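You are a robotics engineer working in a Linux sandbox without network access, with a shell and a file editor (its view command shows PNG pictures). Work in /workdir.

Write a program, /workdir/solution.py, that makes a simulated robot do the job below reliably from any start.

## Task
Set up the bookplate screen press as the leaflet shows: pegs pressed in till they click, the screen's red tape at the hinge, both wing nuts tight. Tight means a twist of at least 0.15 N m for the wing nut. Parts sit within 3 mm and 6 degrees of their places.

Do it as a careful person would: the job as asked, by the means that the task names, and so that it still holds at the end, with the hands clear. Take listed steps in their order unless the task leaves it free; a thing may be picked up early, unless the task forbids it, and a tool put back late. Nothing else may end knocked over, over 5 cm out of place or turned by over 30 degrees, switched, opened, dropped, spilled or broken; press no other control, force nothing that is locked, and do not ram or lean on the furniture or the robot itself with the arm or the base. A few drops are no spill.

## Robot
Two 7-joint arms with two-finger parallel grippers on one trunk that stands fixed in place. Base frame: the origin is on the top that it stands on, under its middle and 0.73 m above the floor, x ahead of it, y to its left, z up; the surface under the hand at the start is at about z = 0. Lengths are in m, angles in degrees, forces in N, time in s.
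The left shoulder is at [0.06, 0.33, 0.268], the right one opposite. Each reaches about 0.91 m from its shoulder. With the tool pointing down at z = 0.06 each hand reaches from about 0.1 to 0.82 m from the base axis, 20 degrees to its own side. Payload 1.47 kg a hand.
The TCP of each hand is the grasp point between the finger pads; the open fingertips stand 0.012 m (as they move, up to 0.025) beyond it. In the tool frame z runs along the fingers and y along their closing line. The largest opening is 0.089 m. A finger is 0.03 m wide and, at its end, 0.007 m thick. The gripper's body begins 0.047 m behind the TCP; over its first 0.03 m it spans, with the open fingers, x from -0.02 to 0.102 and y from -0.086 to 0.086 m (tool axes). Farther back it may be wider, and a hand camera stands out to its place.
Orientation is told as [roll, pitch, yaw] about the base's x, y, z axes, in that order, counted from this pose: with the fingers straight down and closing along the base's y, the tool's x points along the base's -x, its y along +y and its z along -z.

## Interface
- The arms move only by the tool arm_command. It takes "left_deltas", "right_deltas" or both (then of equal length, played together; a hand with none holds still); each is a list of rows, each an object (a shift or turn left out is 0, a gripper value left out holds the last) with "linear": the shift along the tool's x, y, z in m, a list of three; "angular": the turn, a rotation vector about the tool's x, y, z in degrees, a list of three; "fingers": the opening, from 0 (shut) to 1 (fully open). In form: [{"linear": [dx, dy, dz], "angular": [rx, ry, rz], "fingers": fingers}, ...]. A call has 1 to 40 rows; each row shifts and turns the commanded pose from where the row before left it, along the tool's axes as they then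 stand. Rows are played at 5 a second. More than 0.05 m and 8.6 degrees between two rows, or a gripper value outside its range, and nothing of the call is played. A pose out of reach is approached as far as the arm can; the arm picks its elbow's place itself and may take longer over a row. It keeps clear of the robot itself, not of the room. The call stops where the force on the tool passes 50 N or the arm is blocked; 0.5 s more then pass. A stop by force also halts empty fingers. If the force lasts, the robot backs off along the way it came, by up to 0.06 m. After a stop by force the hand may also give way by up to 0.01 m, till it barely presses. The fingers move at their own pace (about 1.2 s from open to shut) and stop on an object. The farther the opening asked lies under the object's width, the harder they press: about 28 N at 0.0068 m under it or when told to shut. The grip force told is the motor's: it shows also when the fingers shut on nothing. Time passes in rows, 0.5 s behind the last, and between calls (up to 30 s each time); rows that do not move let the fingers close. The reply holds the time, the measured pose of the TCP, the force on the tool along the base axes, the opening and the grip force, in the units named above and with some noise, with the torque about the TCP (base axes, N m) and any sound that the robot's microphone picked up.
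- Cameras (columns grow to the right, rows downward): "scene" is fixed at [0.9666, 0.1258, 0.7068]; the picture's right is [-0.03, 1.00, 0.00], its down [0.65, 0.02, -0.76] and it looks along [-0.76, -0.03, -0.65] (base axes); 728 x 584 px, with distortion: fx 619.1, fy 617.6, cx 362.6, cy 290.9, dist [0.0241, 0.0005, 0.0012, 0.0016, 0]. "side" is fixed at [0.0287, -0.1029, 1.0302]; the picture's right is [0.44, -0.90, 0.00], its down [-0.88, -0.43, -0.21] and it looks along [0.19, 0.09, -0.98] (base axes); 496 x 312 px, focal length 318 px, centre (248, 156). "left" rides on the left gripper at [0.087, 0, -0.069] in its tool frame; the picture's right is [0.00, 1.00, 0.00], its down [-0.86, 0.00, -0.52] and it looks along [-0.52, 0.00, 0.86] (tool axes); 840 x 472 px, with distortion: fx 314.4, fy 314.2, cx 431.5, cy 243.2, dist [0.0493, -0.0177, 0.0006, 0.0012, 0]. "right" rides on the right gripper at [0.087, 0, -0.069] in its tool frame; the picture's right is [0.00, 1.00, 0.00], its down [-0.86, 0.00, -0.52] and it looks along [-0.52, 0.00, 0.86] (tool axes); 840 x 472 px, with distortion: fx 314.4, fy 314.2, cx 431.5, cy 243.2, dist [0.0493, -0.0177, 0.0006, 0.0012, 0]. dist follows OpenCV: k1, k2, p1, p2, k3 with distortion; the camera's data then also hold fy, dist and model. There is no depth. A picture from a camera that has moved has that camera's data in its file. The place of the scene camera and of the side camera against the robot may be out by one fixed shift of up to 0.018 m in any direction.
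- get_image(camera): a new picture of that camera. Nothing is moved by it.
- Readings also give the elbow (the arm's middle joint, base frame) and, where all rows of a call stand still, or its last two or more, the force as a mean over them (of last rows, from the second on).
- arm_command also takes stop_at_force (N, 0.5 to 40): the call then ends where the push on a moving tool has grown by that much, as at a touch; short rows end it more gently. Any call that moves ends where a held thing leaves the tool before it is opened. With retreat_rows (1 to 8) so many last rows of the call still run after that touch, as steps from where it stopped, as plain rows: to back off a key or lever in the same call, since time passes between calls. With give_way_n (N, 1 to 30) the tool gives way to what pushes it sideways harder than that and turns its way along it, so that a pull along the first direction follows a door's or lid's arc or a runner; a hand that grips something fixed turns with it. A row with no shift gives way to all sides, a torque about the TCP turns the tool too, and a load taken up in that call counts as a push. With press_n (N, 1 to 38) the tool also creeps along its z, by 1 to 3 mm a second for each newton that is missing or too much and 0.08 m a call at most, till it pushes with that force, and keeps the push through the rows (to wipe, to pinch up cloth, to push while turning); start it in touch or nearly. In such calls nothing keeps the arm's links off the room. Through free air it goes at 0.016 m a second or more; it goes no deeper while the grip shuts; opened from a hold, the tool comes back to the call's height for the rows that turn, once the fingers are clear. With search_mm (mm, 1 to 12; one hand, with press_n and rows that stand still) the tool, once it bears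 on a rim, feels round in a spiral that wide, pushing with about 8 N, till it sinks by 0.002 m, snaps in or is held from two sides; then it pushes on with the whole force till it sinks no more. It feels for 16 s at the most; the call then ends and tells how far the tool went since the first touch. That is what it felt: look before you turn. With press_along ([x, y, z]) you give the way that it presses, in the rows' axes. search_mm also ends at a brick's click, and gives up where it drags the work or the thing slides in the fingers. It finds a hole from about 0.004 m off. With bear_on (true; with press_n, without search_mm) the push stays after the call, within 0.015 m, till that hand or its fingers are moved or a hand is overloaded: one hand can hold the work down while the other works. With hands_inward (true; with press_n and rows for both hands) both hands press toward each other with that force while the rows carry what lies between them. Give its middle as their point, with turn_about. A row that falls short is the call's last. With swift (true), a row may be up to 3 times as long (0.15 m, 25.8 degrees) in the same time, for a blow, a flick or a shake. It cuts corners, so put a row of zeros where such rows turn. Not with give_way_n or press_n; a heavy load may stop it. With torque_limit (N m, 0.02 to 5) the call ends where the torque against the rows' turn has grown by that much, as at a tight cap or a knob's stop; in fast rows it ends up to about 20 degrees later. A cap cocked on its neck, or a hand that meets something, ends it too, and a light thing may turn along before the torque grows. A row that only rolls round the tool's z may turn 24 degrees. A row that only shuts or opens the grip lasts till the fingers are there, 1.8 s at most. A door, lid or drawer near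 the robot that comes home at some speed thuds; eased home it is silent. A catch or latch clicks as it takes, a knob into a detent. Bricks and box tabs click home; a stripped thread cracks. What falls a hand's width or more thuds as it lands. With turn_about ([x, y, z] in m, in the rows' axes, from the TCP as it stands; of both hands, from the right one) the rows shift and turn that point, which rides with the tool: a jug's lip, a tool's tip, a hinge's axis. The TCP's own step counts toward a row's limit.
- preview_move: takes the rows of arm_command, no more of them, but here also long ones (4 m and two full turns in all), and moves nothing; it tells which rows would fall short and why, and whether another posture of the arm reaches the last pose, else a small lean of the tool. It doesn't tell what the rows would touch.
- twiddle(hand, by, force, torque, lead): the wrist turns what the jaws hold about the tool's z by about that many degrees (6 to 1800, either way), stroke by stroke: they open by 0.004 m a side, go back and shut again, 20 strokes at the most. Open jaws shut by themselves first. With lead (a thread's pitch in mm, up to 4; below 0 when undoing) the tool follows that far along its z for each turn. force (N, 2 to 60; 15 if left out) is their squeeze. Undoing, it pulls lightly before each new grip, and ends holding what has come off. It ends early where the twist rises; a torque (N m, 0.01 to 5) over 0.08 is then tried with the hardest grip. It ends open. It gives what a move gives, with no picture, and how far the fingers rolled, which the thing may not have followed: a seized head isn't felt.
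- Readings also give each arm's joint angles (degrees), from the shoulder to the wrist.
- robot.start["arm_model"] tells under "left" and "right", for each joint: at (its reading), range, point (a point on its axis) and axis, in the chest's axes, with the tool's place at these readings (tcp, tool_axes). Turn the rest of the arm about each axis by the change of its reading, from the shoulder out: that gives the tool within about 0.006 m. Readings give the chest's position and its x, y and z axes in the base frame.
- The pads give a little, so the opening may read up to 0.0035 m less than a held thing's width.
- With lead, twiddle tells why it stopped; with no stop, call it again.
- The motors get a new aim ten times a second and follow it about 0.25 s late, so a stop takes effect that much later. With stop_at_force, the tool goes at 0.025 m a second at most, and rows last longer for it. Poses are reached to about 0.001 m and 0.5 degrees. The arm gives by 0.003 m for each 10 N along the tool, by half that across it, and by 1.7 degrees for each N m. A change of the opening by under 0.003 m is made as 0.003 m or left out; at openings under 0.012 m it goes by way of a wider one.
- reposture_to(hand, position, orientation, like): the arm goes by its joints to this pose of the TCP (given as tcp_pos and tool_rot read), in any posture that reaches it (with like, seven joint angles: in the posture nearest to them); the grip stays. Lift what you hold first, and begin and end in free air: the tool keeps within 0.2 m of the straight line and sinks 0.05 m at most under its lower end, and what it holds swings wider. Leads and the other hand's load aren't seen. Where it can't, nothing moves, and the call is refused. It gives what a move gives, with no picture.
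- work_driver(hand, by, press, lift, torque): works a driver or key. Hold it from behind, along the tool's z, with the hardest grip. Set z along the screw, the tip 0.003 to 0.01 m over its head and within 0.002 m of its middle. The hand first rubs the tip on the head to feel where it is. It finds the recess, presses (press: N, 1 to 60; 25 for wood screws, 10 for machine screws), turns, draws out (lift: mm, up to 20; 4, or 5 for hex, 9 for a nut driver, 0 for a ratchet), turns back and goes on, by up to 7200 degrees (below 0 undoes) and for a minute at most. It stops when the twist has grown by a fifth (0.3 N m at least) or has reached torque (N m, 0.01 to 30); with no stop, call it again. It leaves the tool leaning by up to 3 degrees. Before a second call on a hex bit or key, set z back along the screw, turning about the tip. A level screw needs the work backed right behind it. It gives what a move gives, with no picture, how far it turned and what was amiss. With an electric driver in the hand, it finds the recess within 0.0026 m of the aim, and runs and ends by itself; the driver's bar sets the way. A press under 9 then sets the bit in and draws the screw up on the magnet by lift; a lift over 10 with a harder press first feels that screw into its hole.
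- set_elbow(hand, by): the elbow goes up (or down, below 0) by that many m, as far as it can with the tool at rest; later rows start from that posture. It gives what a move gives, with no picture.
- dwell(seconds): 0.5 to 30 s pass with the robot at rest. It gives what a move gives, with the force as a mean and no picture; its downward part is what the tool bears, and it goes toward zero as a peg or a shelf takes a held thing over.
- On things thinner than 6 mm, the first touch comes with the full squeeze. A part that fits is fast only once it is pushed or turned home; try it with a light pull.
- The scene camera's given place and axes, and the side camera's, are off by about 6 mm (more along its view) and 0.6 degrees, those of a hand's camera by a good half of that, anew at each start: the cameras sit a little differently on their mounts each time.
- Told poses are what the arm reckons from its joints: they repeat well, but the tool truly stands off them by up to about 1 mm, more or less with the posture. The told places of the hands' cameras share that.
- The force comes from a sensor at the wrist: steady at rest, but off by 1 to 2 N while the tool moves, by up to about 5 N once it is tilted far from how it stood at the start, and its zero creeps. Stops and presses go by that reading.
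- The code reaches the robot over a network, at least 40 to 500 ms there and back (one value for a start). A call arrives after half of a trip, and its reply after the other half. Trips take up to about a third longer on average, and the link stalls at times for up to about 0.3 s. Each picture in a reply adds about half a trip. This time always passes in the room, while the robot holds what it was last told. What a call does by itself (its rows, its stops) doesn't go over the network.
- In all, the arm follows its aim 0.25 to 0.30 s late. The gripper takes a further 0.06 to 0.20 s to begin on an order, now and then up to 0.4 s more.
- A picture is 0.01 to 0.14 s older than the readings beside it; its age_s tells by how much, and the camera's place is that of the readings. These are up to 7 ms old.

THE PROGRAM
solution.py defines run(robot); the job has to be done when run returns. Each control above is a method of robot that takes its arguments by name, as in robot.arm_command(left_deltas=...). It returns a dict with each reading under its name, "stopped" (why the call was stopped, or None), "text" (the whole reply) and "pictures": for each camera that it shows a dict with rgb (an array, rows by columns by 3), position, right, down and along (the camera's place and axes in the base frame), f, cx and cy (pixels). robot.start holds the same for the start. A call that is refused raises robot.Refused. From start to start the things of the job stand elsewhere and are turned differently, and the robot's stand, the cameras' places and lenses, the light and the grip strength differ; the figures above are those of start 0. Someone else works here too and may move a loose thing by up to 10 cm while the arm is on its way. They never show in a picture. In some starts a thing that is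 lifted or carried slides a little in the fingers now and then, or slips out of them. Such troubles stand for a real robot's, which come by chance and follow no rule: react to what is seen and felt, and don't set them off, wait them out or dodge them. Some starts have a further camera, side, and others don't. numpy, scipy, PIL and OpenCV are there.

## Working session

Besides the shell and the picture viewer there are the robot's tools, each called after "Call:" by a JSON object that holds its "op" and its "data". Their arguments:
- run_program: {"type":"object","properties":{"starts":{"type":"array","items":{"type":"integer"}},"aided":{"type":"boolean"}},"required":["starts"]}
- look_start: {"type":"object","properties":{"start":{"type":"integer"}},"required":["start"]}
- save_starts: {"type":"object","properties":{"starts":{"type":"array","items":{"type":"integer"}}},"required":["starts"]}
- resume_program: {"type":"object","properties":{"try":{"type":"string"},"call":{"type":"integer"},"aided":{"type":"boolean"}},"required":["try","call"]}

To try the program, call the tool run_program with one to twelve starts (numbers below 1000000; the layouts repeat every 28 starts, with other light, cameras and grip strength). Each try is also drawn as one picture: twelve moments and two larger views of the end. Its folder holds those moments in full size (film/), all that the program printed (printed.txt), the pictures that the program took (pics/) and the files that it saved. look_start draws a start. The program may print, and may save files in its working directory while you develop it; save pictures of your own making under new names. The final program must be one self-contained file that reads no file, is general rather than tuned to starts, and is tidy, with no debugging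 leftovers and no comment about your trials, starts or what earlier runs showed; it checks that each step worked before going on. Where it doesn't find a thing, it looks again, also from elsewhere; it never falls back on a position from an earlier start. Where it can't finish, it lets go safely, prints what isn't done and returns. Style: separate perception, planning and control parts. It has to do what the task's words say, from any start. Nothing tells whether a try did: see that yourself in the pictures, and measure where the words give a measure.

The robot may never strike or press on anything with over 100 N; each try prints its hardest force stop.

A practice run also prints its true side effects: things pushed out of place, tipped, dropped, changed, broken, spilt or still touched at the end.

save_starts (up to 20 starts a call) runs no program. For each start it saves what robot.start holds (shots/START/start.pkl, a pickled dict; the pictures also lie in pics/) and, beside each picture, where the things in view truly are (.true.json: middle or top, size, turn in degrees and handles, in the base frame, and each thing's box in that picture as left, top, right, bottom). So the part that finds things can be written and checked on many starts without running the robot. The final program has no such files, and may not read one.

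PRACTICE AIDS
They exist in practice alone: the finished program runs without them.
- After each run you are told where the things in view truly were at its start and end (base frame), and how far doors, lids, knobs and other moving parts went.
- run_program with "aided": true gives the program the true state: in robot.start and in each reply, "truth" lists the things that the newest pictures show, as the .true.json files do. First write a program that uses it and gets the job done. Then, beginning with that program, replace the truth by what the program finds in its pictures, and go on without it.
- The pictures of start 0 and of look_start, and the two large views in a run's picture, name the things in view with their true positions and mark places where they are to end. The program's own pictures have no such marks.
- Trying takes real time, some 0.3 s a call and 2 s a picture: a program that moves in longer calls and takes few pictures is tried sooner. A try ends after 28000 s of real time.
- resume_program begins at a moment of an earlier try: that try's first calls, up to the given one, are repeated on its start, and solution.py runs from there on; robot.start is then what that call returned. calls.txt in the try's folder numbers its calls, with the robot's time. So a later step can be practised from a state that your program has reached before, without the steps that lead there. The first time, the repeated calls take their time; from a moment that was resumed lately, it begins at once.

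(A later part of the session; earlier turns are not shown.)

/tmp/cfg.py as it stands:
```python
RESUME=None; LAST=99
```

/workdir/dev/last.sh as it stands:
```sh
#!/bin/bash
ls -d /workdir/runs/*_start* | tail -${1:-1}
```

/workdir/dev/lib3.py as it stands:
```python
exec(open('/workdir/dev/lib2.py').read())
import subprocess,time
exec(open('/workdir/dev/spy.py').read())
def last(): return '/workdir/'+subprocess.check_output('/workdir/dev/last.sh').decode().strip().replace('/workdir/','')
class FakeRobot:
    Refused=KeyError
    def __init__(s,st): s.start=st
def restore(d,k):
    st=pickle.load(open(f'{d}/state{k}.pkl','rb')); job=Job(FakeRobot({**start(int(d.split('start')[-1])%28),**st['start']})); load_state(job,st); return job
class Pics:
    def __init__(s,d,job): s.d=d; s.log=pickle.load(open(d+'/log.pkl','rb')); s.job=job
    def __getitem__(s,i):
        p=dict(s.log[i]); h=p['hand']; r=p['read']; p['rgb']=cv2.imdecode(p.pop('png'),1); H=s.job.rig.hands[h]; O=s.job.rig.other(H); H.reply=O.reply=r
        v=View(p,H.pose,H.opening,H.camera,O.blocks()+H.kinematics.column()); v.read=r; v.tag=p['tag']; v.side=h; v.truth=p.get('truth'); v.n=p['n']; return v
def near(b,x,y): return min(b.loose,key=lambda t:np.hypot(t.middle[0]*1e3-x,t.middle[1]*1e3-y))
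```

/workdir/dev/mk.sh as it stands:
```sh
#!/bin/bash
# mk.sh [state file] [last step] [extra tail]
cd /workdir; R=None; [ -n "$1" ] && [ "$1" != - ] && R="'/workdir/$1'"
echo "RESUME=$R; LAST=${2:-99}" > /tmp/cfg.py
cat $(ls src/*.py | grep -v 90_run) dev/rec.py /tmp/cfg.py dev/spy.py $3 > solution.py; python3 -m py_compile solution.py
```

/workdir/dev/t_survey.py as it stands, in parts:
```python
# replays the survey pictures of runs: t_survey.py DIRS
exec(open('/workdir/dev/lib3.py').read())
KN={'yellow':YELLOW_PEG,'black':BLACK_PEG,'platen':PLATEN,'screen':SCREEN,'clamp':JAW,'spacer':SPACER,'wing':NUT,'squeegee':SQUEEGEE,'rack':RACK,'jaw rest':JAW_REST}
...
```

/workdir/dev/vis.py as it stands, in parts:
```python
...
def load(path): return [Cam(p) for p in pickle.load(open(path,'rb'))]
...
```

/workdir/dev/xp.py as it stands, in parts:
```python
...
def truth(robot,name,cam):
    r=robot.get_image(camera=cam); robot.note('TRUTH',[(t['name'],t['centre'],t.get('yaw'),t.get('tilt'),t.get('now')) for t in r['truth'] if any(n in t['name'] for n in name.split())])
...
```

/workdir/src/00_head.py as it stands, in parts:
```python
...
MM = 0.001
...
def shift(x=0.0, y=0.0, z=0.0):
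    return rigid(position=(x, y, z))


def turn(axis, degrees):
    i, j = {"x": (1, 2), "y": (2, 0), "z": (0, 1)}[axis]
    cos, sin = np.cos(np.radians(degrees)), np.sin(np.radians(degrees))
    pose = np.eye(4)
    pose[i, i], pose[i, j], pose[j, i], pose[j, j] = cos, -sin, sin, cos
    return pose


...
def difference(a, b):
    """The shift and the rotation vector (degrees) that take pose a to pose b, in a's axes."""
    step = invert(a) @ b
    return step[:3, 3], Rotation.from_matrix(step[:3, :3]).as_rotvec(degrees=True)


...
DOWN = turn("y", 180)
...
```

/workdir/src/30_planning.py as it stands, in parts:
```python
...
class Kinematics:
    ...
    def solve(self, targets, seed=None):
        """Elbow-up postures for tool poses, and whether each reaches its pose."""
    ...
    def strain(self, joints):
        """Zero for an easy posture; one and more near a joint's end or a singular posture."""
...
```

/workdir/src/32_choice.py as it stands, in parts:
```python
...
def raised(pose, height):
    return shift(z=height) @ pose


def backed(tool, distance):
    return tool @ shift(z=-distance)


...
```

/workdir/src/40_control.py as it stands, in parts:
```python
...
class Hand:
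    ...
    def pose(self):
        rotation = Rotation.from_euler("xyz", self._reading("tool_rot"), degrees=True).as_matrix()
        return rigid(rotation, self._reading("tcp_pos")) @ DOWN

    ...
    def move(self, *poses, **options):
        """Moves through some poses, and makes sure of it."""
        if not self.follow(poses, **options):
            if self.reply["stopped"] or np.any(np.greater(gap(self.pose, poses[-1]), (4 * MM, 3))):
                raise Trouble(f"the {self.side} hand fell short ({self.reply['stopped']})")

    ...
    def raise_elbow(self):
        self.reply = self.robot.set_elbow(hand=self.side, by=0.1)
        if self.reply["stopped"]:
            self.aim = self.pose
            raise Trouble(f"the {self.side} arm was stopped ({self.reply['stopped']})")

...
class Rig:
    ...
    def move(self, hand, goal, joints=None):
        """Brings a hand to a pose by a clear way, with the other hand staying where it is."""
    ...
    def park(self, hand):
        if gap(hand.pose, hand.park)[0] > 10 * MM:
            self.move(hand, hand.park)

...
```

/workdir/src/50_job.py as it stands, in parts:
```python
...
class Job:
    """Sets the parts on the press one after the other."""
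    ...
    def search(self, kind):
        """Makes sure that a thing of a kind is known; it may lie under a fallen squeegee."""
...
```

```bash
cd /workdir; export OMP_NUM_THREADS=1; cat > /tmp/tail.py <<'E'
def run(robot):
    job=Job(robot); rig=job.rig
    for hand in sorted(rig.hands.values(), key=lambda hand: hand.sign * hand.pose[1, 3]): rig.park(hand)
    H=rig.hands['left']; rig.move(H,shift(.33,.2,.22)@turn('z',150)@DOWN); H.raise_elbow()
    rnd=np.random.default_rng(1); out=[]; K=H.kinematics
    for name,c,n in (('own',(.06,.33),260),('mast',(0,0),200),('other',(.06,-.33),140)):
        k=0
        while k<n:
            az=rnd.uniform(-110,60) if name=='own' else rnd.uniform(-40,90) if name=='mast' else rnd.uniform(0,100)
            lean=rnd.uniform(25,70) if name=='own' else rnd.uniform(0,55); ld=az+rnd.uniform(-100,100); z=rnd.uniform(.02,.09) if rnd.random()<.7 else rnd.uniform(.09,.25)
            R=turn('z',ld)@turn('y',lean)@turn('z',rnd.choice([0,180]) if lean>15 else rnd.uniform(0,360))@DOWN
            rs=np.arange(.222,.072,-.004) if name!='other' else np.arange(.29,.1,-.005)
            P=[shift(c[0]+r*np.cos(np.radians(az)),c[1]+r*np.sin(np.radians(az)),z)@R for r in rs]
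            q,ok=K.solve(np.array([P[0],P[22]]))
            if not ok.all() or K.strain(q).max()>1: continue
            marks=[H.aim,raised(backed(P[0],.06),.04)]+P
            rows=[dict(zip(("linear","angular"),(p.tolist() for p in difference(a,b)))) for a,b in zip(marks,marks[1:])][:40]
            try: r=robot.preview_move(left_deltas=rows)
            except robot.Refused as e: r={'text':'REFUSED '+str(e)}
            out.append((name,marks[1:],{a:v for a,v in r.items() if a!='pictures'})); k+=1
    pickle.dump(out,open('prev.pkl','wb'))
    for o in out[:2]: print(o[2]['text'][:700])
E
dev/mk.sh - 99 /tmp/tail.py
cat > /tmp/a.py <<'E'
exec(open('/workdir/dev/lib3.py').read())
sys.path.insert(0,'/workdir/dev'); import truth
L=[]
for s in range(28):
    T=truth.load(s); T=list(T.values()) if isinstance(T,dict) else T
    for t in T:
        c=np.array(t['centre'][:2]); 
        if any(k in t['name'] for k in('peg','jaw','spacer','nut','sque','platen')) and 'rack' not in t['name'] and 'rest' not in t['name'][3:].replace('rest peg',''):
            L.append((round(1e3*min(np.linalg.norm(c-(.06,y)) for y in(.33,-.33))),round(1e3*np.linalg.norm(c)),s,t['name'].split()[-1],t.get('tilt')))
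print([l for l in sorted(L) if l[0]<150]); print([l for l in sorted(L,key=lambda l:l[1]) if l[1]<125])
E
python3 /tmp/a.py
```

```text
[(103, 424, 23, 'peg', 90), (107, 306, 7, 'jaw', 23), (107, 325, 14, 'jaw', 23), (108, 378, 2, 'jaw', 23), (108, 418, 27, 'jaw', 23), (108, 433, 1, 'jaw', 23), (116, 442, 10, 'jaw', 23), (118, 261, 27, 'jaw', 23), (120, 292, 10, 'jaw', 23), (121, 275, 22, 'jaw', 23), (123, 229, 9, 'jaw', 23), (127, 278, 26, 'jaw', 23), (128, 358, 23, 'spacer', 0), (129, 226, 11, 'jaw', 23), (130, 257, 15, 'platen', 0), (135, 361, 21, 'spacer', 0), (136, 292, 19, 'spacer', 0), (139, 475, 13, 'platen', 0), (141, 307, 24, 'platen', 0), (142, 270, 1, 'platen', 0), (142, 395, 3, 'jaw', 0), (143, 209, 6, 'platen', 0), (144, 236, 5, 'squeegee', 0), (146, 463, 17, 'jaw', 23), (147, 269, 16, 'jaw', 23), (147, 388, 12, 'spacer', 0), (148, 329, 19, 'jaw', 23), (148, 441, 11, 'platen', 0), (149, 473, 19, 'platen', 0)]
[(316, 82, 8, 'squeegee', 0), (287, 84, 13, 'peg', 90), (262, 91, 3, 'peg', 90), (290, 91, 27, 'peg', 90), (332, 98, 19, 'peg', 90), (269, 99, 1, 'peg', 90), (247, 101, 27, 'peg', 90), (308, 112, 2, 'peg', 90), (305, 118, 13, 'peg', 90), (269, 120, 21, 'jaw', 23), (293, 121, 10, 'peg', 0)]
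```

Call:
{"op": "run_program", "data": {"starts": [0], "aided": true}}

```text
start 0: the program ran to its end; ended at 78 s after 613 calls; force stops 0; side effects: none; picture: runs/027_start0/film.png
truly, at the start (base frame, m): teal platen middle [0.218, 0.487, 0.006], turned -98.0 degrees; bookplate screen middle [0.411, 0.36, 0.01], turned -90.0 degrees; red clamp jaw middle [0.102, 0.18, 0.005], turned -146.0 degrees; white spacer middle [0.499, -0.184, 0.005], turned -28.0 degrees; red clamp jaw middle [0.19, 0.162, 0.005], turned -69.0 degrees; white spacer middle [0.194, 0.081, 0.005], turned 175.0 degrees; small squeegee middle [0.384, -0.07, 0.026], turned -94.0 degrees; yellow register peg middle [0.302, -0.049, 0.016], turned -95.0 degrees; yellow register peg middle [0.298, -0.093, 0.016], turned -95.0 degrees; yellow register peg middle [0.172, -0.217, 0.007], turned -94.0 degrees; black rest peg middle [0.254, -0.067, 0.016], turned -95.0 degrees; black rest peg middle [0.136, -0.044, 0.008], turned 10.0 degrees; wing nut middle [0.483, -0.033, 0.01], turned -74.0 degrees; wing nut middle [0.405, -0.156, 0.007], turned -163.0 degrees; hinge bar middle [0.427, 0.13, 0.034], turned to -0.0 degrees (shut 0.0, open 70.0); leaflet middle [0.625, 0.13, 0.133], turned -92.0 degrees
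truly, at the end (base frame, m): teal platen middle [0.218, 0.487, 0.006], turned -98.0 degrees; bookplate screen middle [0.411, 0.36, 0.01], turned -90.0 degrees; red clamp jaw middle [0.102, 0.18, 0.005], turned -146.0 degrees; white spacer middle [0.499, -0.184, 0.005], turned -28.0 degrees; red clamp jaw middle [0.19, 0.162, 0.005], turned -69.0 degrees; white spacer middle [0.194, 0.081, 0.005], turned 175.0 degrees; small squeegee middle [0.384, -0.07, 0.026], turned -94.0 degrees; yellow register peg middle [0.302, -0.049, 0.016], turned -95.0 degrees; yellow register peg middle [0.298, -0.093, 0.016], turned -95.0 degrees; yellow register peg middle [0.172, -0.217, 0.007], turned -94.0 degrees; black rest peg middle [0.254, -0.067, 0.016], turned -95.0 degrees; black rest peg middle [0.136, -0.044, 0.008], turned 10.0 degrees; wing nut middle [0.483, -0.033, 0.01], turned -74.0 degrees; wing nut middle [0.405, -0.156, 0.007], turned -163.0 degrees; hinge bar middle [0.427, 0.13, 0.034], turned to -0.0 degrees (shut 0.0, open 70.0); screen press board middle [0.356, 0.12, 0.02], turned -90.0 degrees
truly, parts that move: hinge bar turns from 0 (shut) to 70 (open) degrees: -0 at the start, -0 to -0 on the way, -0 at the end
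left hand would fall short: row 27, 28, 29, 30, 31, 32, 33, 34, 35, 36, 37, 38, 39 (row 27: the arm would meet the robot's body; short by 0.003 m and 0.0 degrees; no clear posture reaches the last pose from here)
left hand would fall short: row 24, 25, 26, 27, 28, 29, 30, 31, 32, 33, 34, 35, 36, 37, 38, 39 (row 24: the arm would meet the robot's body; short by 0.004 m and 0.0 degrees; no clear posture reaches the last pose from here)
```

```bash
cd /workdir; export OMP_NUM_THREADS=1; cat > dev/t_prev.py <<'E'
exec(open('/workdir/dev/lib3.py').read())
import re,collections
D=pickle.load(open('/workdir/runs/027_start0/prev.pkl','rb')); C={'own':(.06,.33),'mast':(0,0),'other':(.06,-.33)}
S=collections.defaultdict(list); cnt=collections.Counter()
for name,P,r in D:
    m=re.search(r'\(row (\d+): ([^;]*); short by ([\d.]+) m and ([\d.]+)',r['text'])
    if not m: cnt[name,'free']+=1; S[name].append((P[:40][-1],False)); continue
    k=int(m[1])-1; cnt[name,m[2][:40],k<2]+=1
    if k>=2 and 'meet' in m[2]:
        d=P[k-1][:3,3]-P[k][:3,3]; S[name].append((shift(*d/np.linalg.norm(d)*float(m[3]))@P[k],True))
if __name__=='__main__':
  for k,v in cnt.items(): print(k,v)
  for name in C:
    B=np.array([T for T,hit in S[name] if hit]); c=np.array(C[name]); print(name,len(B))
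    for s in (-10,0,10,15,20,30,50,80,120,160,200):
        p=B[:,:3,3]-s*MM*B[:,:3,2]; r=np.linalg.norm(p[:,:2]-c,axis=1)*1e3; print('  s',s,np.percentile(r,[0,5,25,50,75,95]))
E
python3 dev/t_prev.py
```

```text
('own', "the arm would meet the robot's body", False) 215
('own', "the arm would meet the robot's body", True) 37
('own', 'the arm would meet the other arm', True) 1
('own', 'free') 7
('mast', 'free') 100
('mast', "the arm would meet the robot's body", False) 73
('mast', "the arm would meet the robot's body", True) 12
('mast', 'the arm would meet the other arm', True) 6
('mast', 'the arm would meet the other arm', False) 7
('mast', 'the arm is stretched', True) 1
('mast', 'joint 2, 7 at its end (1 is at the shoul', False) 1
('other', 'the arm would meet the other arm', False) 62
('other', 'the arm is stretched', True) 5
('other', "the arm would meet the robot's body", False) 45
('other', "the arm would meet the robot's body", True) 20
('other', 'free') 6
('other', 'joint 7 at its end (1 is at the shoulder', True) 1
('other', 'joint 7 at its end (1 is at the shoulder', False) 1
own 215
  s -10 [ 69.6  76.  102.8 119.8 131.3 153. ]
  s 0 [ 77.   82.7 107.  124.  134.  153.3]
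  s 10 [ 84.4  90.6 112.9 127.1 137.1 153.2]
  s 15 [ 88.1  94.1 116.3 128.7 138.7 153. ]
  s 20 [ 91.8  97.6 118.9 130.4 140.2 153.3]
  s 30 [ 97.2 104.3 124.6 135.  143.9 154. ]
  s 50 [106.4 119.4 134.2 143.1 153.1 160.5]
  s 80 [119.3 136.8 148.5 158.3 167.7 180.1]
  s 120 [136.4 154.5 166.8 182.  192.7 213.7]
  s 160 [153.6 168.5 185.4 206.7 223.3 248.1]
  s 200 [170.7 184.5 205.8 232.1 253.6 283. ]
mast 80
  s -10 [ 69.9  76.4  82.4  94.5 111.7 154.4]
  s 0 [ 77.   77.   85.7  95.5 112.  154.5]
  s 10 [ 77.4  80.8  88.9  96.  112.7 157.5]
  s 15 [ 77.7  81.5  90.7  96.8 113.5 159.5]
  s 20 [ 77.9  81.7  91.7  98.3 114.2 161.5]
  s 30 [ 78.3  82.1  93.8 101.6 116.9 165.5]
  s 50 [ 79.2  83.   98.7 109.  121.9 173.4]
  s 80 [ 79.7  84.6 102.9 117.5 134.3 185.2]
  s 120 [ 79.6  86.9 109.9 126.7 154.4 200.5]
  s 160 [ 79.5  89.8 116.5 138.1 173.  216. ]
  s 200 [ 79.4  93.1 122.4 153.7 194.8 239.1]
other 107
  s -10 [100.9 109.9 129.7 153.1 174.8 226.3]
  s 0 [108.  116.3 133.  156.  175.  227. ]
  s 10 [114.3 120.2 135.8 158.5 175.4 227.7]
  s 15 [117.5 122.5 136.9 159.5 176.9 228.1]
  s 20 [120.7 125.8 138.  160.1 177.3 228.4]
  s 30 [124.8 130.4 142.3 163.4 177.7 229.2]
  s 50 [129.9 140.4 149.8 168.8 187.  230.8]
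  s 80 [137.7 149.1 161.1 172.5 198.1 235.1]
  s 120 [148.1 158.6 171.3 182.7 213.4 255.2]
  s 160 [156.4 165.3 178.8 194.5 232.2 272.6]
  s 200 [159.2 169.9 184.7 207.2 249.4 298.7]
```

```bash
cd /workdir && wc -l src/*.py && cat dev/mk.sh && cat dev/t_prev.py && ls runs | tail -30
```

```text
   211 src/00_head.py
    80 src/10_shapes.py
   176 src/12_parts.py
   225 src/20_perception.py
   161 src/22_fit.py
   322 src/24_bench.py
   207 src/30_planning.py
   292 src/32_choice.py
   306 src/40_control.py
   442 src/50_job.py
     9 src/90_run.py
  2431 total
#!/bin/bash
# mk.sh [state file] [last step] [extra tail]
cd /workdir; R=None; [ -n "$1" ] && [ "$1" != - ] && R="'/workdir/$1'"
echo "RESUME=$R; LAST=${2:-99}" > /tmp/cfg.py
cat $(ls src/*.py | grep -v 90_run) dev/rec.py /tmp/cfg.py dev/spy.py $3 > solution.py; python3 -m py_compile solution.py
exec(open('/workdir/dev/lib3.py').read())
import re,collections
D=pickle.load(open('/workdir/runs/027_start0/prev.pkl','rb')); C={'own':(.06,.33),'mast':(0,0),'other':(.06,-.33)}
S=collections.defaultdict(list); cnt=collections.Counter()
for name,P,r in D:
    m=re.search(r'\(row (\d+): ([^;]*); short by ([\d.]+) m and ([\d.]+)',r['text'])
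    if not m: cnt[name,'free']+=1; S[name].append((P[:40][-1],False)); continue
    k=int(m[1])-1; cnt[name,m[2][:40],k<2]+=1
    if k>=2 and 'meet' in m[2]:
        d=P[k-1][:3,3]-P[k][:3,3]; S[name].append((shift(*d/np.linalg.norm(d)*float(m[3]))@P[k],True))
if __name__=='__main__':
  for k,v in cnt.items(): print(k,v)
  for name in C:
    B=np.array([T for T,hit in S[name] if hit]); c=np.array(C[name]); print(name,len(B))
    for s in (-10,0,10,15,20,30,50,80,120,160,200):
        p=B[:,:3,3]-s*MM*B[:,:3,2]; r=np.linalg.norm(p[:,:2]-c,axis=1)*1e3; print('  s',s,np.percentile(r,[0,5,25,50,75,95]))
016_start36
016_start39
016_start44
016_start66
016_start69
017_start0
018_start0
019_start0
020_start0
021_start0
022_start0
023_start0
024_start0
025_start116
025_start29
025_start58
025_start87
026_start116
026_start117
026_start118
026_start119
026_start120
026_start121
026_start122
026_start123
026_start124
026_start125
026_start126
026_start29
027_start0
```

```bash
cd /workdir && cat src/00_head.py src/10_shapes.py src/12_parts.py
```

```text
"""Sets up the bookplate screen press in the order of its leaflet.

The file has five parts: geometry and dimensions, perception, planning, control and the job.
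Lengths are in metres, angles in degrees, forces in newtons; a pose is a 4 x 4 matrix.
"""
import itertools
from dataclasses import dataclass, field, replace
from functools import cached_property, lru_cache, partial

import cv2
import numpy as np
from scipy.optimize import least_squares
from scipy.spatial import ConvexHull
from scipy.spatial.transform import Rotation


class Trouble(Exception):
    """A step did not work out."""


# ======================================================================================
# Geometry
# ======================================================================================

MM = 0.001


def rigid(rotation=np.eye(3), position=(0, 0, 0)):
    pose = np.eye(4)
    pose[:3, :3], pose[:3, 3] = rotation, position
    return pose


def shift(x=0.0, y=0.0, z=0.0):
    return rigid(position=(x, y, z))


def turn(axis, degrees):
    i, j = {"x": (1, 2), "y": (2, 0), "z": (0, 1)}[axis]
    cos, sin = np.cos(np.radians(degrees)), np.sin(np.radians(degrees))
    pose = np.eye(4)
    pose[i, i], pose[i, j], pose[j, i], pose[j, j] = cos, -sin, sin, cos
    return pose


def nudge(step):
    """The pose of a shift (step[:3]) and a rotation vector in radians (step[3:])."""
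    return rigid(cv2.Rodrigues(np.array(step[3:], float))[0], step[:3])


def invert(pose):
    return rigid(pose[:3, :3].T, -pose[:3, :3].T @ pose[:3, 3])


def transform(pose, points):
    return np.asarray(points, float) @ pose[:3, :3].T + pose[:3, 3]


def difference(a, b):
    """The shift and the rotation vector (degrees) that take pose a to pose b, in a's axes."""
    step = invert(a) @ b
    return step[:3, 3], Rotation.from_matrix(step[:3, :3]).as_rotvec(degrees=True)


def gap(a, b):
    """Distance and angle between two poses."""
    return tuple(float(np.linalg.norm(part)) for part in difference(a, b))


def blend(a, b, share):
    linear, angular = difference(a, b)
    return a @ nudge(share * np.r_[linear, np.radians(angular)])


def heading(pose, axis=0):
    """Compass direction of one of a pose's axes."""
    return float(np.degrees(np.arctan2(pose[1, axis], pose[0, axis])))


def slant(pose):
    """Angle between a pose's z axis and the vertical, up or down."""
    return float(np.degrees(np.arccos(min(1.0, abs(pose[2, 2])))))


def box(x, y, z):
    """Corners of a box from its three ranges in millimetres."""
    return np.array(list(itertools.product(x, y, z)), float) * MM


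def drum(radius, z, centre=(0, 0), sides=24):
    """Corners of an upright cylinder; all in millimetres."""
    angles = np.linspace(0, 2 * np.pi, sides, endpoint=False)
    ring = np.c_[np.cos(angles), np.sin(angles)] * radius + centre
    return np.array([(x, y, height) for height in z for x, y in ring]) * MM


def turned(*profile):
    """Corners of a convex body of revolution from pairs of radius and height in millimetres."""
    return np.vstack([drum(radius, [height]) for radius, height in profile])


def spot(radius, z, centre=(0, 0)):
    """Corners of an almost flat disc that stands for the mouth of a hole; in millimetres."""
    return np.vstack([drum(radius, [z], centre), np.array([*centre, z + 0.05]) * MM])


DOWN = turn("y", 180)


@dataclass(eq=False)
class Block:
    """An obstacle: a box with rounded edges, given by its middle's pose and its half sizes."""
    pose: np.ndarray
    half: np.ndarray
    radius: float = 0.0

    @classmethod
    def around(cls, pose, corners, radius=0.0):
        low, high = corners.min(0), corners.max(0)
        return cls(pose @ shift(*(low + high) / 2), (high - low) / 2, radius)

    def _local(self, points):
        return (points - self.pose[:3, 3]) @ self.pose[:3, :3]

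    @property
    def corners(self):
        if not self.radius:
            return transform(self.pose, box(*[(-1, 1)] * 3) / MM * self.half)
        signs = np.array([row for row in itertools.product((-1, 0, 1), repeat=3) if any(row)])
        bulge = signs / np.linalg.norm(signs, axis=1, keepdims=True) * self.radius
        return transform(self.pose, signs * self.half + bulge)

    def distance(self, points):
        excess = np.abs(self._local(points)) - self.half
        outside = np.linalg.norm(np.maximum(excess, 0), axis=-1)
        return outside + np.minimum(excess.max(-1), 0) - self.radius

    def hides(self, points, eye):
        """Which points this block hides from an eye."""
        points, half = self._local(points), self.half + 0.8 * self.radius
        rays = self._local(eye) - points + 1e-12
        near, far = (-half - points) / rays, (half - points) / rays
        return (np.maximum(np.minimum(near, far).max(1), 0.01)
                < np.minimum(np.maximum(near, far).min(1), 1))


class Shape:
    """A body made of painted convex solids, with sample points on its edges and faces."""

    def __init__(self, spacing, *solids):
        self.solids = [corners for _, corners in solids]
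        self.corners = np.vstack(self.solids)
        self.middle = (self.corners.min(0) + self.corners.max(0)) / 2
        self.radius = np.linalg.norm(self.corners - self.middle, axis=1).max()
        hulls = [ConvexHull(corners) for corners in self.solids]
        planes = [np.unique(hull.equations.round(6), axis=0) for hull in hulls]
        self.planes = np.vstack(planes)
        self.groups = np.cumsum([0] + [len(group) for group in planes[:-1]])
        edges = np.array([row for hull in hulls for row in self._edges(hull, spacing * MM)])
        self.points, self.tangents, self.sides = edges[:, 0], edges[:, 1], edges[:, 2:]
        on_level_face = np.abs(self.sides[..., 2]).max(1) > 0.99
        self.creased = (edges[:, 2] * edges[:, 3]).sum(1) < np.where(on_level_face, 0.8, 0.5)
        self.dabs = {}
        for (paint, _), hull in zip(solids, hulls):
            if paint:
                self.dabs[paint] = np.vstack([self.dabs.get(paint, np.zeros((0, 3))),
                                              self._dabs(hull, 2 * spacing * MM)])

    @staticmethod
    def _edges(hull, spacing):
        for face, neighbours in enumerate(hull.neighbors):
            for opposite, other in enumerate(neighbours):
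                sides = hull.equations[[face, other], :3]
                if other > face and sides[0] @ sides[1] < 0.995:
                    a, b = hull.points[np.delete(hull.simplices[face], opposite)]
                    length = np.linalg.norm(b - a)
                    count = max(1, round(length / spacing))
                    for share in (np.arange(count) + 0.5) / count:
                        yield a + share * (b - a), (b - a) / length, *sides

    @staticmethod
    def _dabs(hull, spacing):
        triangles = hull.points[hull.simplices]
        spans = triangles[:, 1:] - triangles[:, :1]
        areas = np.linalg.norm(np.cross(spans[:, 0], spans[:, 1]), axis=1)
        random, count = np.random.default_rng(0), int(hull.area / spacing ** 2) + 1
        faces = random.choice(len(areas), count, p=areas / areas.sum())
        points = np.einsum("ni,nij->nj", random.dirichlet((1, 1, 1), count), triangles[faces])
        return points + 0.1 * MM * hull.equations[faces, :3]

    def blocks(self, pose):
        return [Block.around(pose, corners) for corners in self.solids
                if np.ptp(corners[:, 2]) > 0.4 * MM]

    def hides(self, points, eye):
        """Which points this body hides from an eye; both are given in its own frame."""
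        here = points @ self.planes[:, :3].T + self.planes[:, 3]
        there = self.planes[:, :3] @ eye + self.planes[:, 3]
        crossing = here / np.where(here == there, 1e-9, here - there)
        enters = np.where(here > 0, np.where(there > 0, 2, crossing), 0)
        leaves = np.where((here <= 0) & (there > 0), crossing, 1)
        return (np.maximum.reduceat(enters, self.groups, axis=1)
                < np.minimum.reduceat(leaves, self.groups, axis=1)).any(1)

    def outline(self, eye):
        """The indices of the edge points that show from an eye."""
        facing = np.einsum("nij,nj->ni", self.sides, eye - self.points) > 0
        drawn = np.flatnonzero(np.where(facing.all(1), self.creased, facing.any(1)))
        lifted = (self.points[drawn] + 0.1 * MM * self.sides[drawn].sum(1)
                  + 0.002 * (eye - self.points[drawn]))
        return drawn[~self.hides(lifted, eye)]


# ======================================================================================
# Dimensions
# ======================================================================================

# ---- The robot

MAX_OPENING = 89 * MM
PAD_HALF_WIDTH = 15.5 * MM
CAMERA_SEAT = np.array([87, 0, -69]) * MM
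HAND_BOXES = [box((-24, 24), (-53, 53), (-65, -42)),
              box((-37, 37), (-55, 55), (-150, -65)),
              box((72, 103), (-18, 18), (-112, -61)),
              box((37, 72), (-18, 18), (-130, -85))]
MAST = [Block.around(np.eye(4), box((-2, 2), (-2, 2), (-50, 0)), 47 * MM),
        Block.around(np.eye(4), box((-100, 70), (-25, 25), (88, 108))),
        Block.around(np.eye(4), box((-32, 32), (-32, 32), (30, 90))),
        Block.around(shift(z=0.1) @ turn("y", -12), box((-18, 18), (-16, 16), (0, 900)))]
TABLE = Block.around(np.eye(4), box((-500, 1000), (-1000, 1000), (-100, 0)))


def finger_reach(opening):
    """How far the fingertips stand beyond the TCP; they swing on 55 mm links."""
    return 25.4 * MM - 55 * MM + np.sqrt((55 * MM) ** 2 - (opening / 2 - 9 * MM) ** 2)


def finger_boxes(opening):
    """Pad, backing and knuckle of both fingers in the tool frame."""
    side, tip = opening / 2 / MM, finger_reach(opening) / MM
    return [box(x, sign * (side + np.array(y)), tip + np.array(z))
            for x, y, z in (((-15.5, 15.5), (0, 7), (-42, 0)),
                            ((-9, 9), (7, 13), (-50, -8)),
                            ((-15, 15), (0, 19), (-70, -42)),
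                            ((-12, 12), (19, 50 - side / 5), (-88, -56)))
            for sign in (1, -1)]


# ---- The press board. Its frame lies on the table under the middle of the hinge; x points from
# the pegs to the hinge.

BOARD_TOP = 20 * MM
YELLOW_HOLES = np.array([(-85, 25, 20), (-85, -25, 20), (-122, 54, 20)]) * MM
BLACK_HOLES = np.array([(-187, 68, 20), (-187, -68, 20)]) * MM
RINGS = np.vstack([YELLOW_HOLES, BLACK_HOLES])
RING_RADIUS = 8.15 * MM
STUDS = np.array([(-32, 55, 0), (-32, -55, 0)]) * MM
SLOT = np.array([-132, -110, 20]) * MM
TABLE_TOP = box((-530, 270), (-610, 610), [0])


def board_shape():
    solids = [box((-212.2, 10.3), (-125.1, 105.2), (0, 19.9)),
              box((-65, -3), (-89, 89), (31, 34)),
              box((-46, -42.7), (-89, 89), (34, 43)),
              box((-183.8, -80.2), (-121, -99), (20, 32.1)),
              np.vstack([box((-178, -86), (-113.6, -106.4), [32.1]), SLOT + (0, 0, 12.2 * MM)])]
    for side in (1, -1):
        solids += [box((-65, -46), (side * 86, side * 89), (34, 43)),
                   box((-21.5, -6.5), (side * 39, side * 42), (34, 41)),
                   box((-21.5, -6.5), (side * 68, side * 71), (34, 41)),
                   box((-7, 7), (side * 90.2, side * 101), (20, 39.5)),
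                   drum(2.8, (34, 84), (-32, side * 55), 12),
                   drum(2.8, (20, 26), (-122, side * 36), 12)]
    solids += [spot(radius, 20, ring[:2]) for ring in RINGS / MM for radius in (3, 7.1, 9.3)]
    return Shape(3, *[(None, corners) for corners in solids])


BOARD = board_shape()

# ---- The leaflet. Its frame lies under the middle of its lower edge; x points away from the press.

LEAFLET_LEAN = turn("y", 30)
LEAFLET_HALF_WIDTH = 210 * MM


def leaflet_blocks(pose, half_width=LEAFLET_HALF_WIDTH):
    across = (-half_width / MM, half_width / MM)
    return [Block.around(pose @ LEAFLET_LEAN, box((0, 90), across, (0, 307))),
            Block.around(pose, box((0, 195), across, (0, 8)))]


# ---- The loose things

@dataclass(eq=False)
class Grasp:
    """A way to hold a part: the frame between the fingertips in the part's frame.

    The slack is what a part that lies askew between the fingers adds to its width.
    """
    tips: np.ndarray
    width: float
    cost: float = 0.0
    slack: float = 0.0

    @property
    def tool(self):
        return self.tips @ shift(z=-finger_reach(self.width))


def grasps(base, width, leans=(0,), yaws=(0,), cost=0.0, slack=0.0):
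    """The grasps at one place; base lies between the fingertips with its z toward the hand.

    A leaning pad keeps its lower corner level with the base and close to it.
    """
    found = []
    for yaw, lean in itertools.product(yaws, leans):
        corner = min(PAD_HALF_WIDTH, 2.5 * MM / np.tan(np.radians(abs(lean) + 1e-6)))
        tips = (base @ turn("z", yaw) @ shift(x=np.sign(lean) * corner) @ turn("y", lean)
                @ shift(x=-np.sign(lean) * PAD_HALF_WIDTH) @ DOWN)
        found.append(Grasp(tips, width * MM, cost + abs(lean) / 50, slack * MM))
    return found


@dataclass(eq=False)
class Kind:
    """A kind of loose thing.

    paint:    the colour by which it is looked for
    rests:    its poses at rest over the table's origin
    period:   the least turn about its z that leaves it looking the same
    spreads:  how far it may lie off a guess at such a pose, along (mm) and about (degrees) each axis
    clarity:  the least match of its outline that is believed
    seats:    its places on the press, in the board's frame
    rims:     heights above a seat at which it catches if it is off to one side, the top one first
    play:     the height above a seat at which a light push leaves it
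    puts:     grasps with which it can be set into a seat
    takes:    further grasps, which call for the other hand to take it over
    """
    name: str
    shape: Shape
    paint: str
    rests: list
    period: float = 360
    spreads: tuple = (5, 5, 0.5, 0.5, 0.5, 8)
    clarity: float = 0.5
    seats: list = ()
    rims: tuple = ()
    play: float = 0.0
    puts: list = ()
    takes: list = ()

    @property
    def twins(self):
        """The turns that leave it looking the same."""
        return [turn("z", yaw) for yaw in np.arange(0, 360, self.period)]


def at(x=0.0, y=0.0, z=0.0):
    return shift(x * MM, y * MM, z * MM)


ROUND = 15
LEANS = (0, -15, 15, -30, 30)
BOTH_WAYS = (0, 180)
ON_ITS_SIDE = turn("x", 90)
UPSIDE_DOWN = turn("x", 180)
FROM_THE_SIDE = invert(ON_ITS_SIDE)


def bevelled(radius, height):
    return turned((radius - 0.7, 0), (radius, 0.7), (radius, height - 0.7), (radius - 0.7, height))


def peg(paint, radius, height, holes):
    """A peg's frame lies on its axis under its head."""
    shape = Shape(1.5, (paint, bevelled(radius, height)),
                  ("steel", drum(2.5, (-9.6, 0), sides=12)))
    shank = FROM_THE_SIDE @ turn("z", 90) @ at(x=17, z=-5)
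    return Kind(f"{paint} peg", shape, paint, period=ROUND,
                rests=[at(z=14), at(z=radius) @ ON_ITS_SIDE, at(z=height) @ UPSIDE_DOWN],
                seats=[shift(*hole) for hole in holes], rims=(10 * MM,), play=4 * MM,
                puts=grasps(at(z=5), 2 * radius, LEANS),
                takes=grasps(shank, 6, yaws=BOTH_WAYS) + grasps(at(z=-2) @ UPSIDE_DOWN, 6))


def wing(side):
    contour = [(5, 0.6), (9.4, 1.8), (18, 10.4), (18.1, 18.5), (12, 19.4), (5, 11.6)]
    return np.array([(side * x, y, z) for x, z in contour for y in (-1.5, 1.5)]) * MM


YELLOW_PEG = peg("yellow", 7, 13, YELLOW_HOLES)
BLACK_PEG = peg("black", 8, 14, BLACK_HOLES)
PEGS = YELLOW_PEG, BLACK_PEG
PLATEN = Kind(
    "platen", Shape(3, ("teal", box((-29, 29), (-46, 46), (0.3, 11.7))),
                    (None, spot(3.35, 11.7, (0, 36))), (None, spot(3.35, 11.7, (0, -36)))),
    "teal", [at()], period=180, seats=[at(-122, 0, 20)], rims=(13 * MM, 6 * MM),
    puts=grasps(at(z=3), 58, LEANS, [90]))
SCREEN = Kind(
    "screen", Shape(5, ("pine", box((55, 75), (-85, 85), (0.3, 19.7))),
                    ("pine", box((-75, -55), (-85, 85), (0.3, 19.7))),
                    ("pine", box((-55, 55), (65, 85), (0.3, 19.7))),
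                    ("pine", box((-55, 55), (-85, -65), (0.3, 19.7))),
                    ("blue", box((-55, 55), (-65, 65), (0, 0.5))),
                    ("red", box((55, 72.8), (-22, 22), (19.7, 20)))),
    "blue", [at()], seats=[at(-122.6, 0, 34)], rims=(9 * MM,),
    puts=[grasp for bar in (at(0, 75, 4), at(0, -75, 4), at(-65, 0, 4) @ turn("z", 90))
          for grasp in grasps(bar, 20, LEANS, BOTH_WAYS)])
JAW = Kind(
    "jaw", Shape(2, ("red", box((-31.8, 21.8), (-11.9, 11.9), (0.2, 7.8))),
                 ("red", box((14.2, 21.8), (-11.9, 11.9), (-19.8, 0.2))), (None, spot(3.5, 7.8))),
    "red", [at(z=12.8) @ turn("y", -23), at(z=26), at(z=12) @ ON_ITS_SIDE,
            at(z=12) @ FROM_THE_SIDE, at(z=8) @ UPSIDE_DOWN],
    spreads=(5, 5, 2, 4, 4, 8), seats=[shift(*stud) @ at(z=54) for stud in STUDS],
    rims=(30 * MM, 7 * MM), puts=grasps(at(z=2), 24, LEANS, BOTH_WAYS))
SPACER = Kind(
    "spacer", Shape(1.5, ("white", drum(8.1, (0.75, 8.25))), (None, spot(3.25, 8.25))),
    "white", [at(), at(z=8) @ ON_ITS_SIDE], period=ROUND, clarity=0.62,
    seats=[shift(*stud) @ at(z=62) for stud in STUDS], rims=(22 * MM,),
    puts=grasps(at(z=2), 16, LEANS))
NUT = Kind(
    "wing nut", Shape(1.5, ("steel", drum(6.8, (0.2, 10.8))), ("steel", wing(1)),
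                      ("steel", wing(-1)), (None, spot(3.2, 10.8))),
    "steel", [at(), at(z=19.5) @ UPSIDE_DOWN,
              *(at(z=7) @ ON_ITS_SIDE @ turn("z", roll) for roll in (0, -18, 18))],
    period=180, clarity=0.4,
    seats=[shift(*stud) @ at(z=71) for stud in STUDS], rims=(13 * MM,), play=6.7 * MM,
    puts=grasps(at(z=2), 14, LEANS),
    takes=grasps(FROM_THE_SIDE @ turn("z", 90) @ at(x=-8, z=-5), 36, yaws=BOTH_WAYS))
NUT_GRIP, = grasps(at(z=3), 14)
WING_PAT = grasps(FROM_THE_SIDE @ turn("z", 90) @ at(x=-10, z=1.5), 22, yaws=BOTH_WAYS)
WING_ROOM = 46 * MM
THREAD_LEAD = 1.2 * MM
SQUEEGEE = Kind(
    "squeegee", Shape(3, ("beech", np.vstack([box((-44.8, 44.8), (-8, 8), (22, 49.5)),
                                              box((-42, 42), (-5.2, 5.2), [52])])),
                      ("orange", box((-44.8, 44.8), (-2.9, 2.9), (0, 22)))),
    "orange", [at(), at(z=8) @ ON_ITS_SIDE], period=180, spreads=(5, 5, 1.5, 3, 3, 8), clarity=0.45,
    seats=[shift(*SLOT)], rims=(12 * MM,),
    puts=[grasp for x in (0, -12, 12, -25, 25)
          for grasp in grasps(at(x, 0, 36), 16, LEANS, cost=abs(x) / 60)],
    takes=[grasp for x in (-32, 32)
           for grasp in grasps(FROM_THE_SIDE @ at(x, -26, -5.5), 52, yaws=BOTH_WAYS)])
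RACK = Kind("peg rack", Shape(5, ("pine", box((-90, 48), (-57, 29), (0, 14))),
                              ("pine", box((52, 90), (-54, 58), (0, 5))),
                              ("pine", box((61, 83), (-50, 54), (5, 21)))),
            "pine", [at()], clarity=0.55)
JAW_REST = Kind("jaw rest", Shape(5, ("pine", box((-62, 62), (-30, 30), (0, 6))),
                                  ("pine", box((-62, 62), (-30, -10), (6, 26)))),
                "pine", [at()], clarity=0.6)


@dataclass(eq=False)
class Load:
    """A thing in a hand: its pose in the tool frame and the opening at which it is held.

    The rest is a pose in which it can be let go of.
    """
    kind: Kind
    pose: np.ndarray
    width: float
    rest: np.ndarray = None


STEPS = [YELLOW_PEG, BLACK_PEG, PLATEN, SCREEN, JAW, SPACER, NUT, SQUEEGEE]
```

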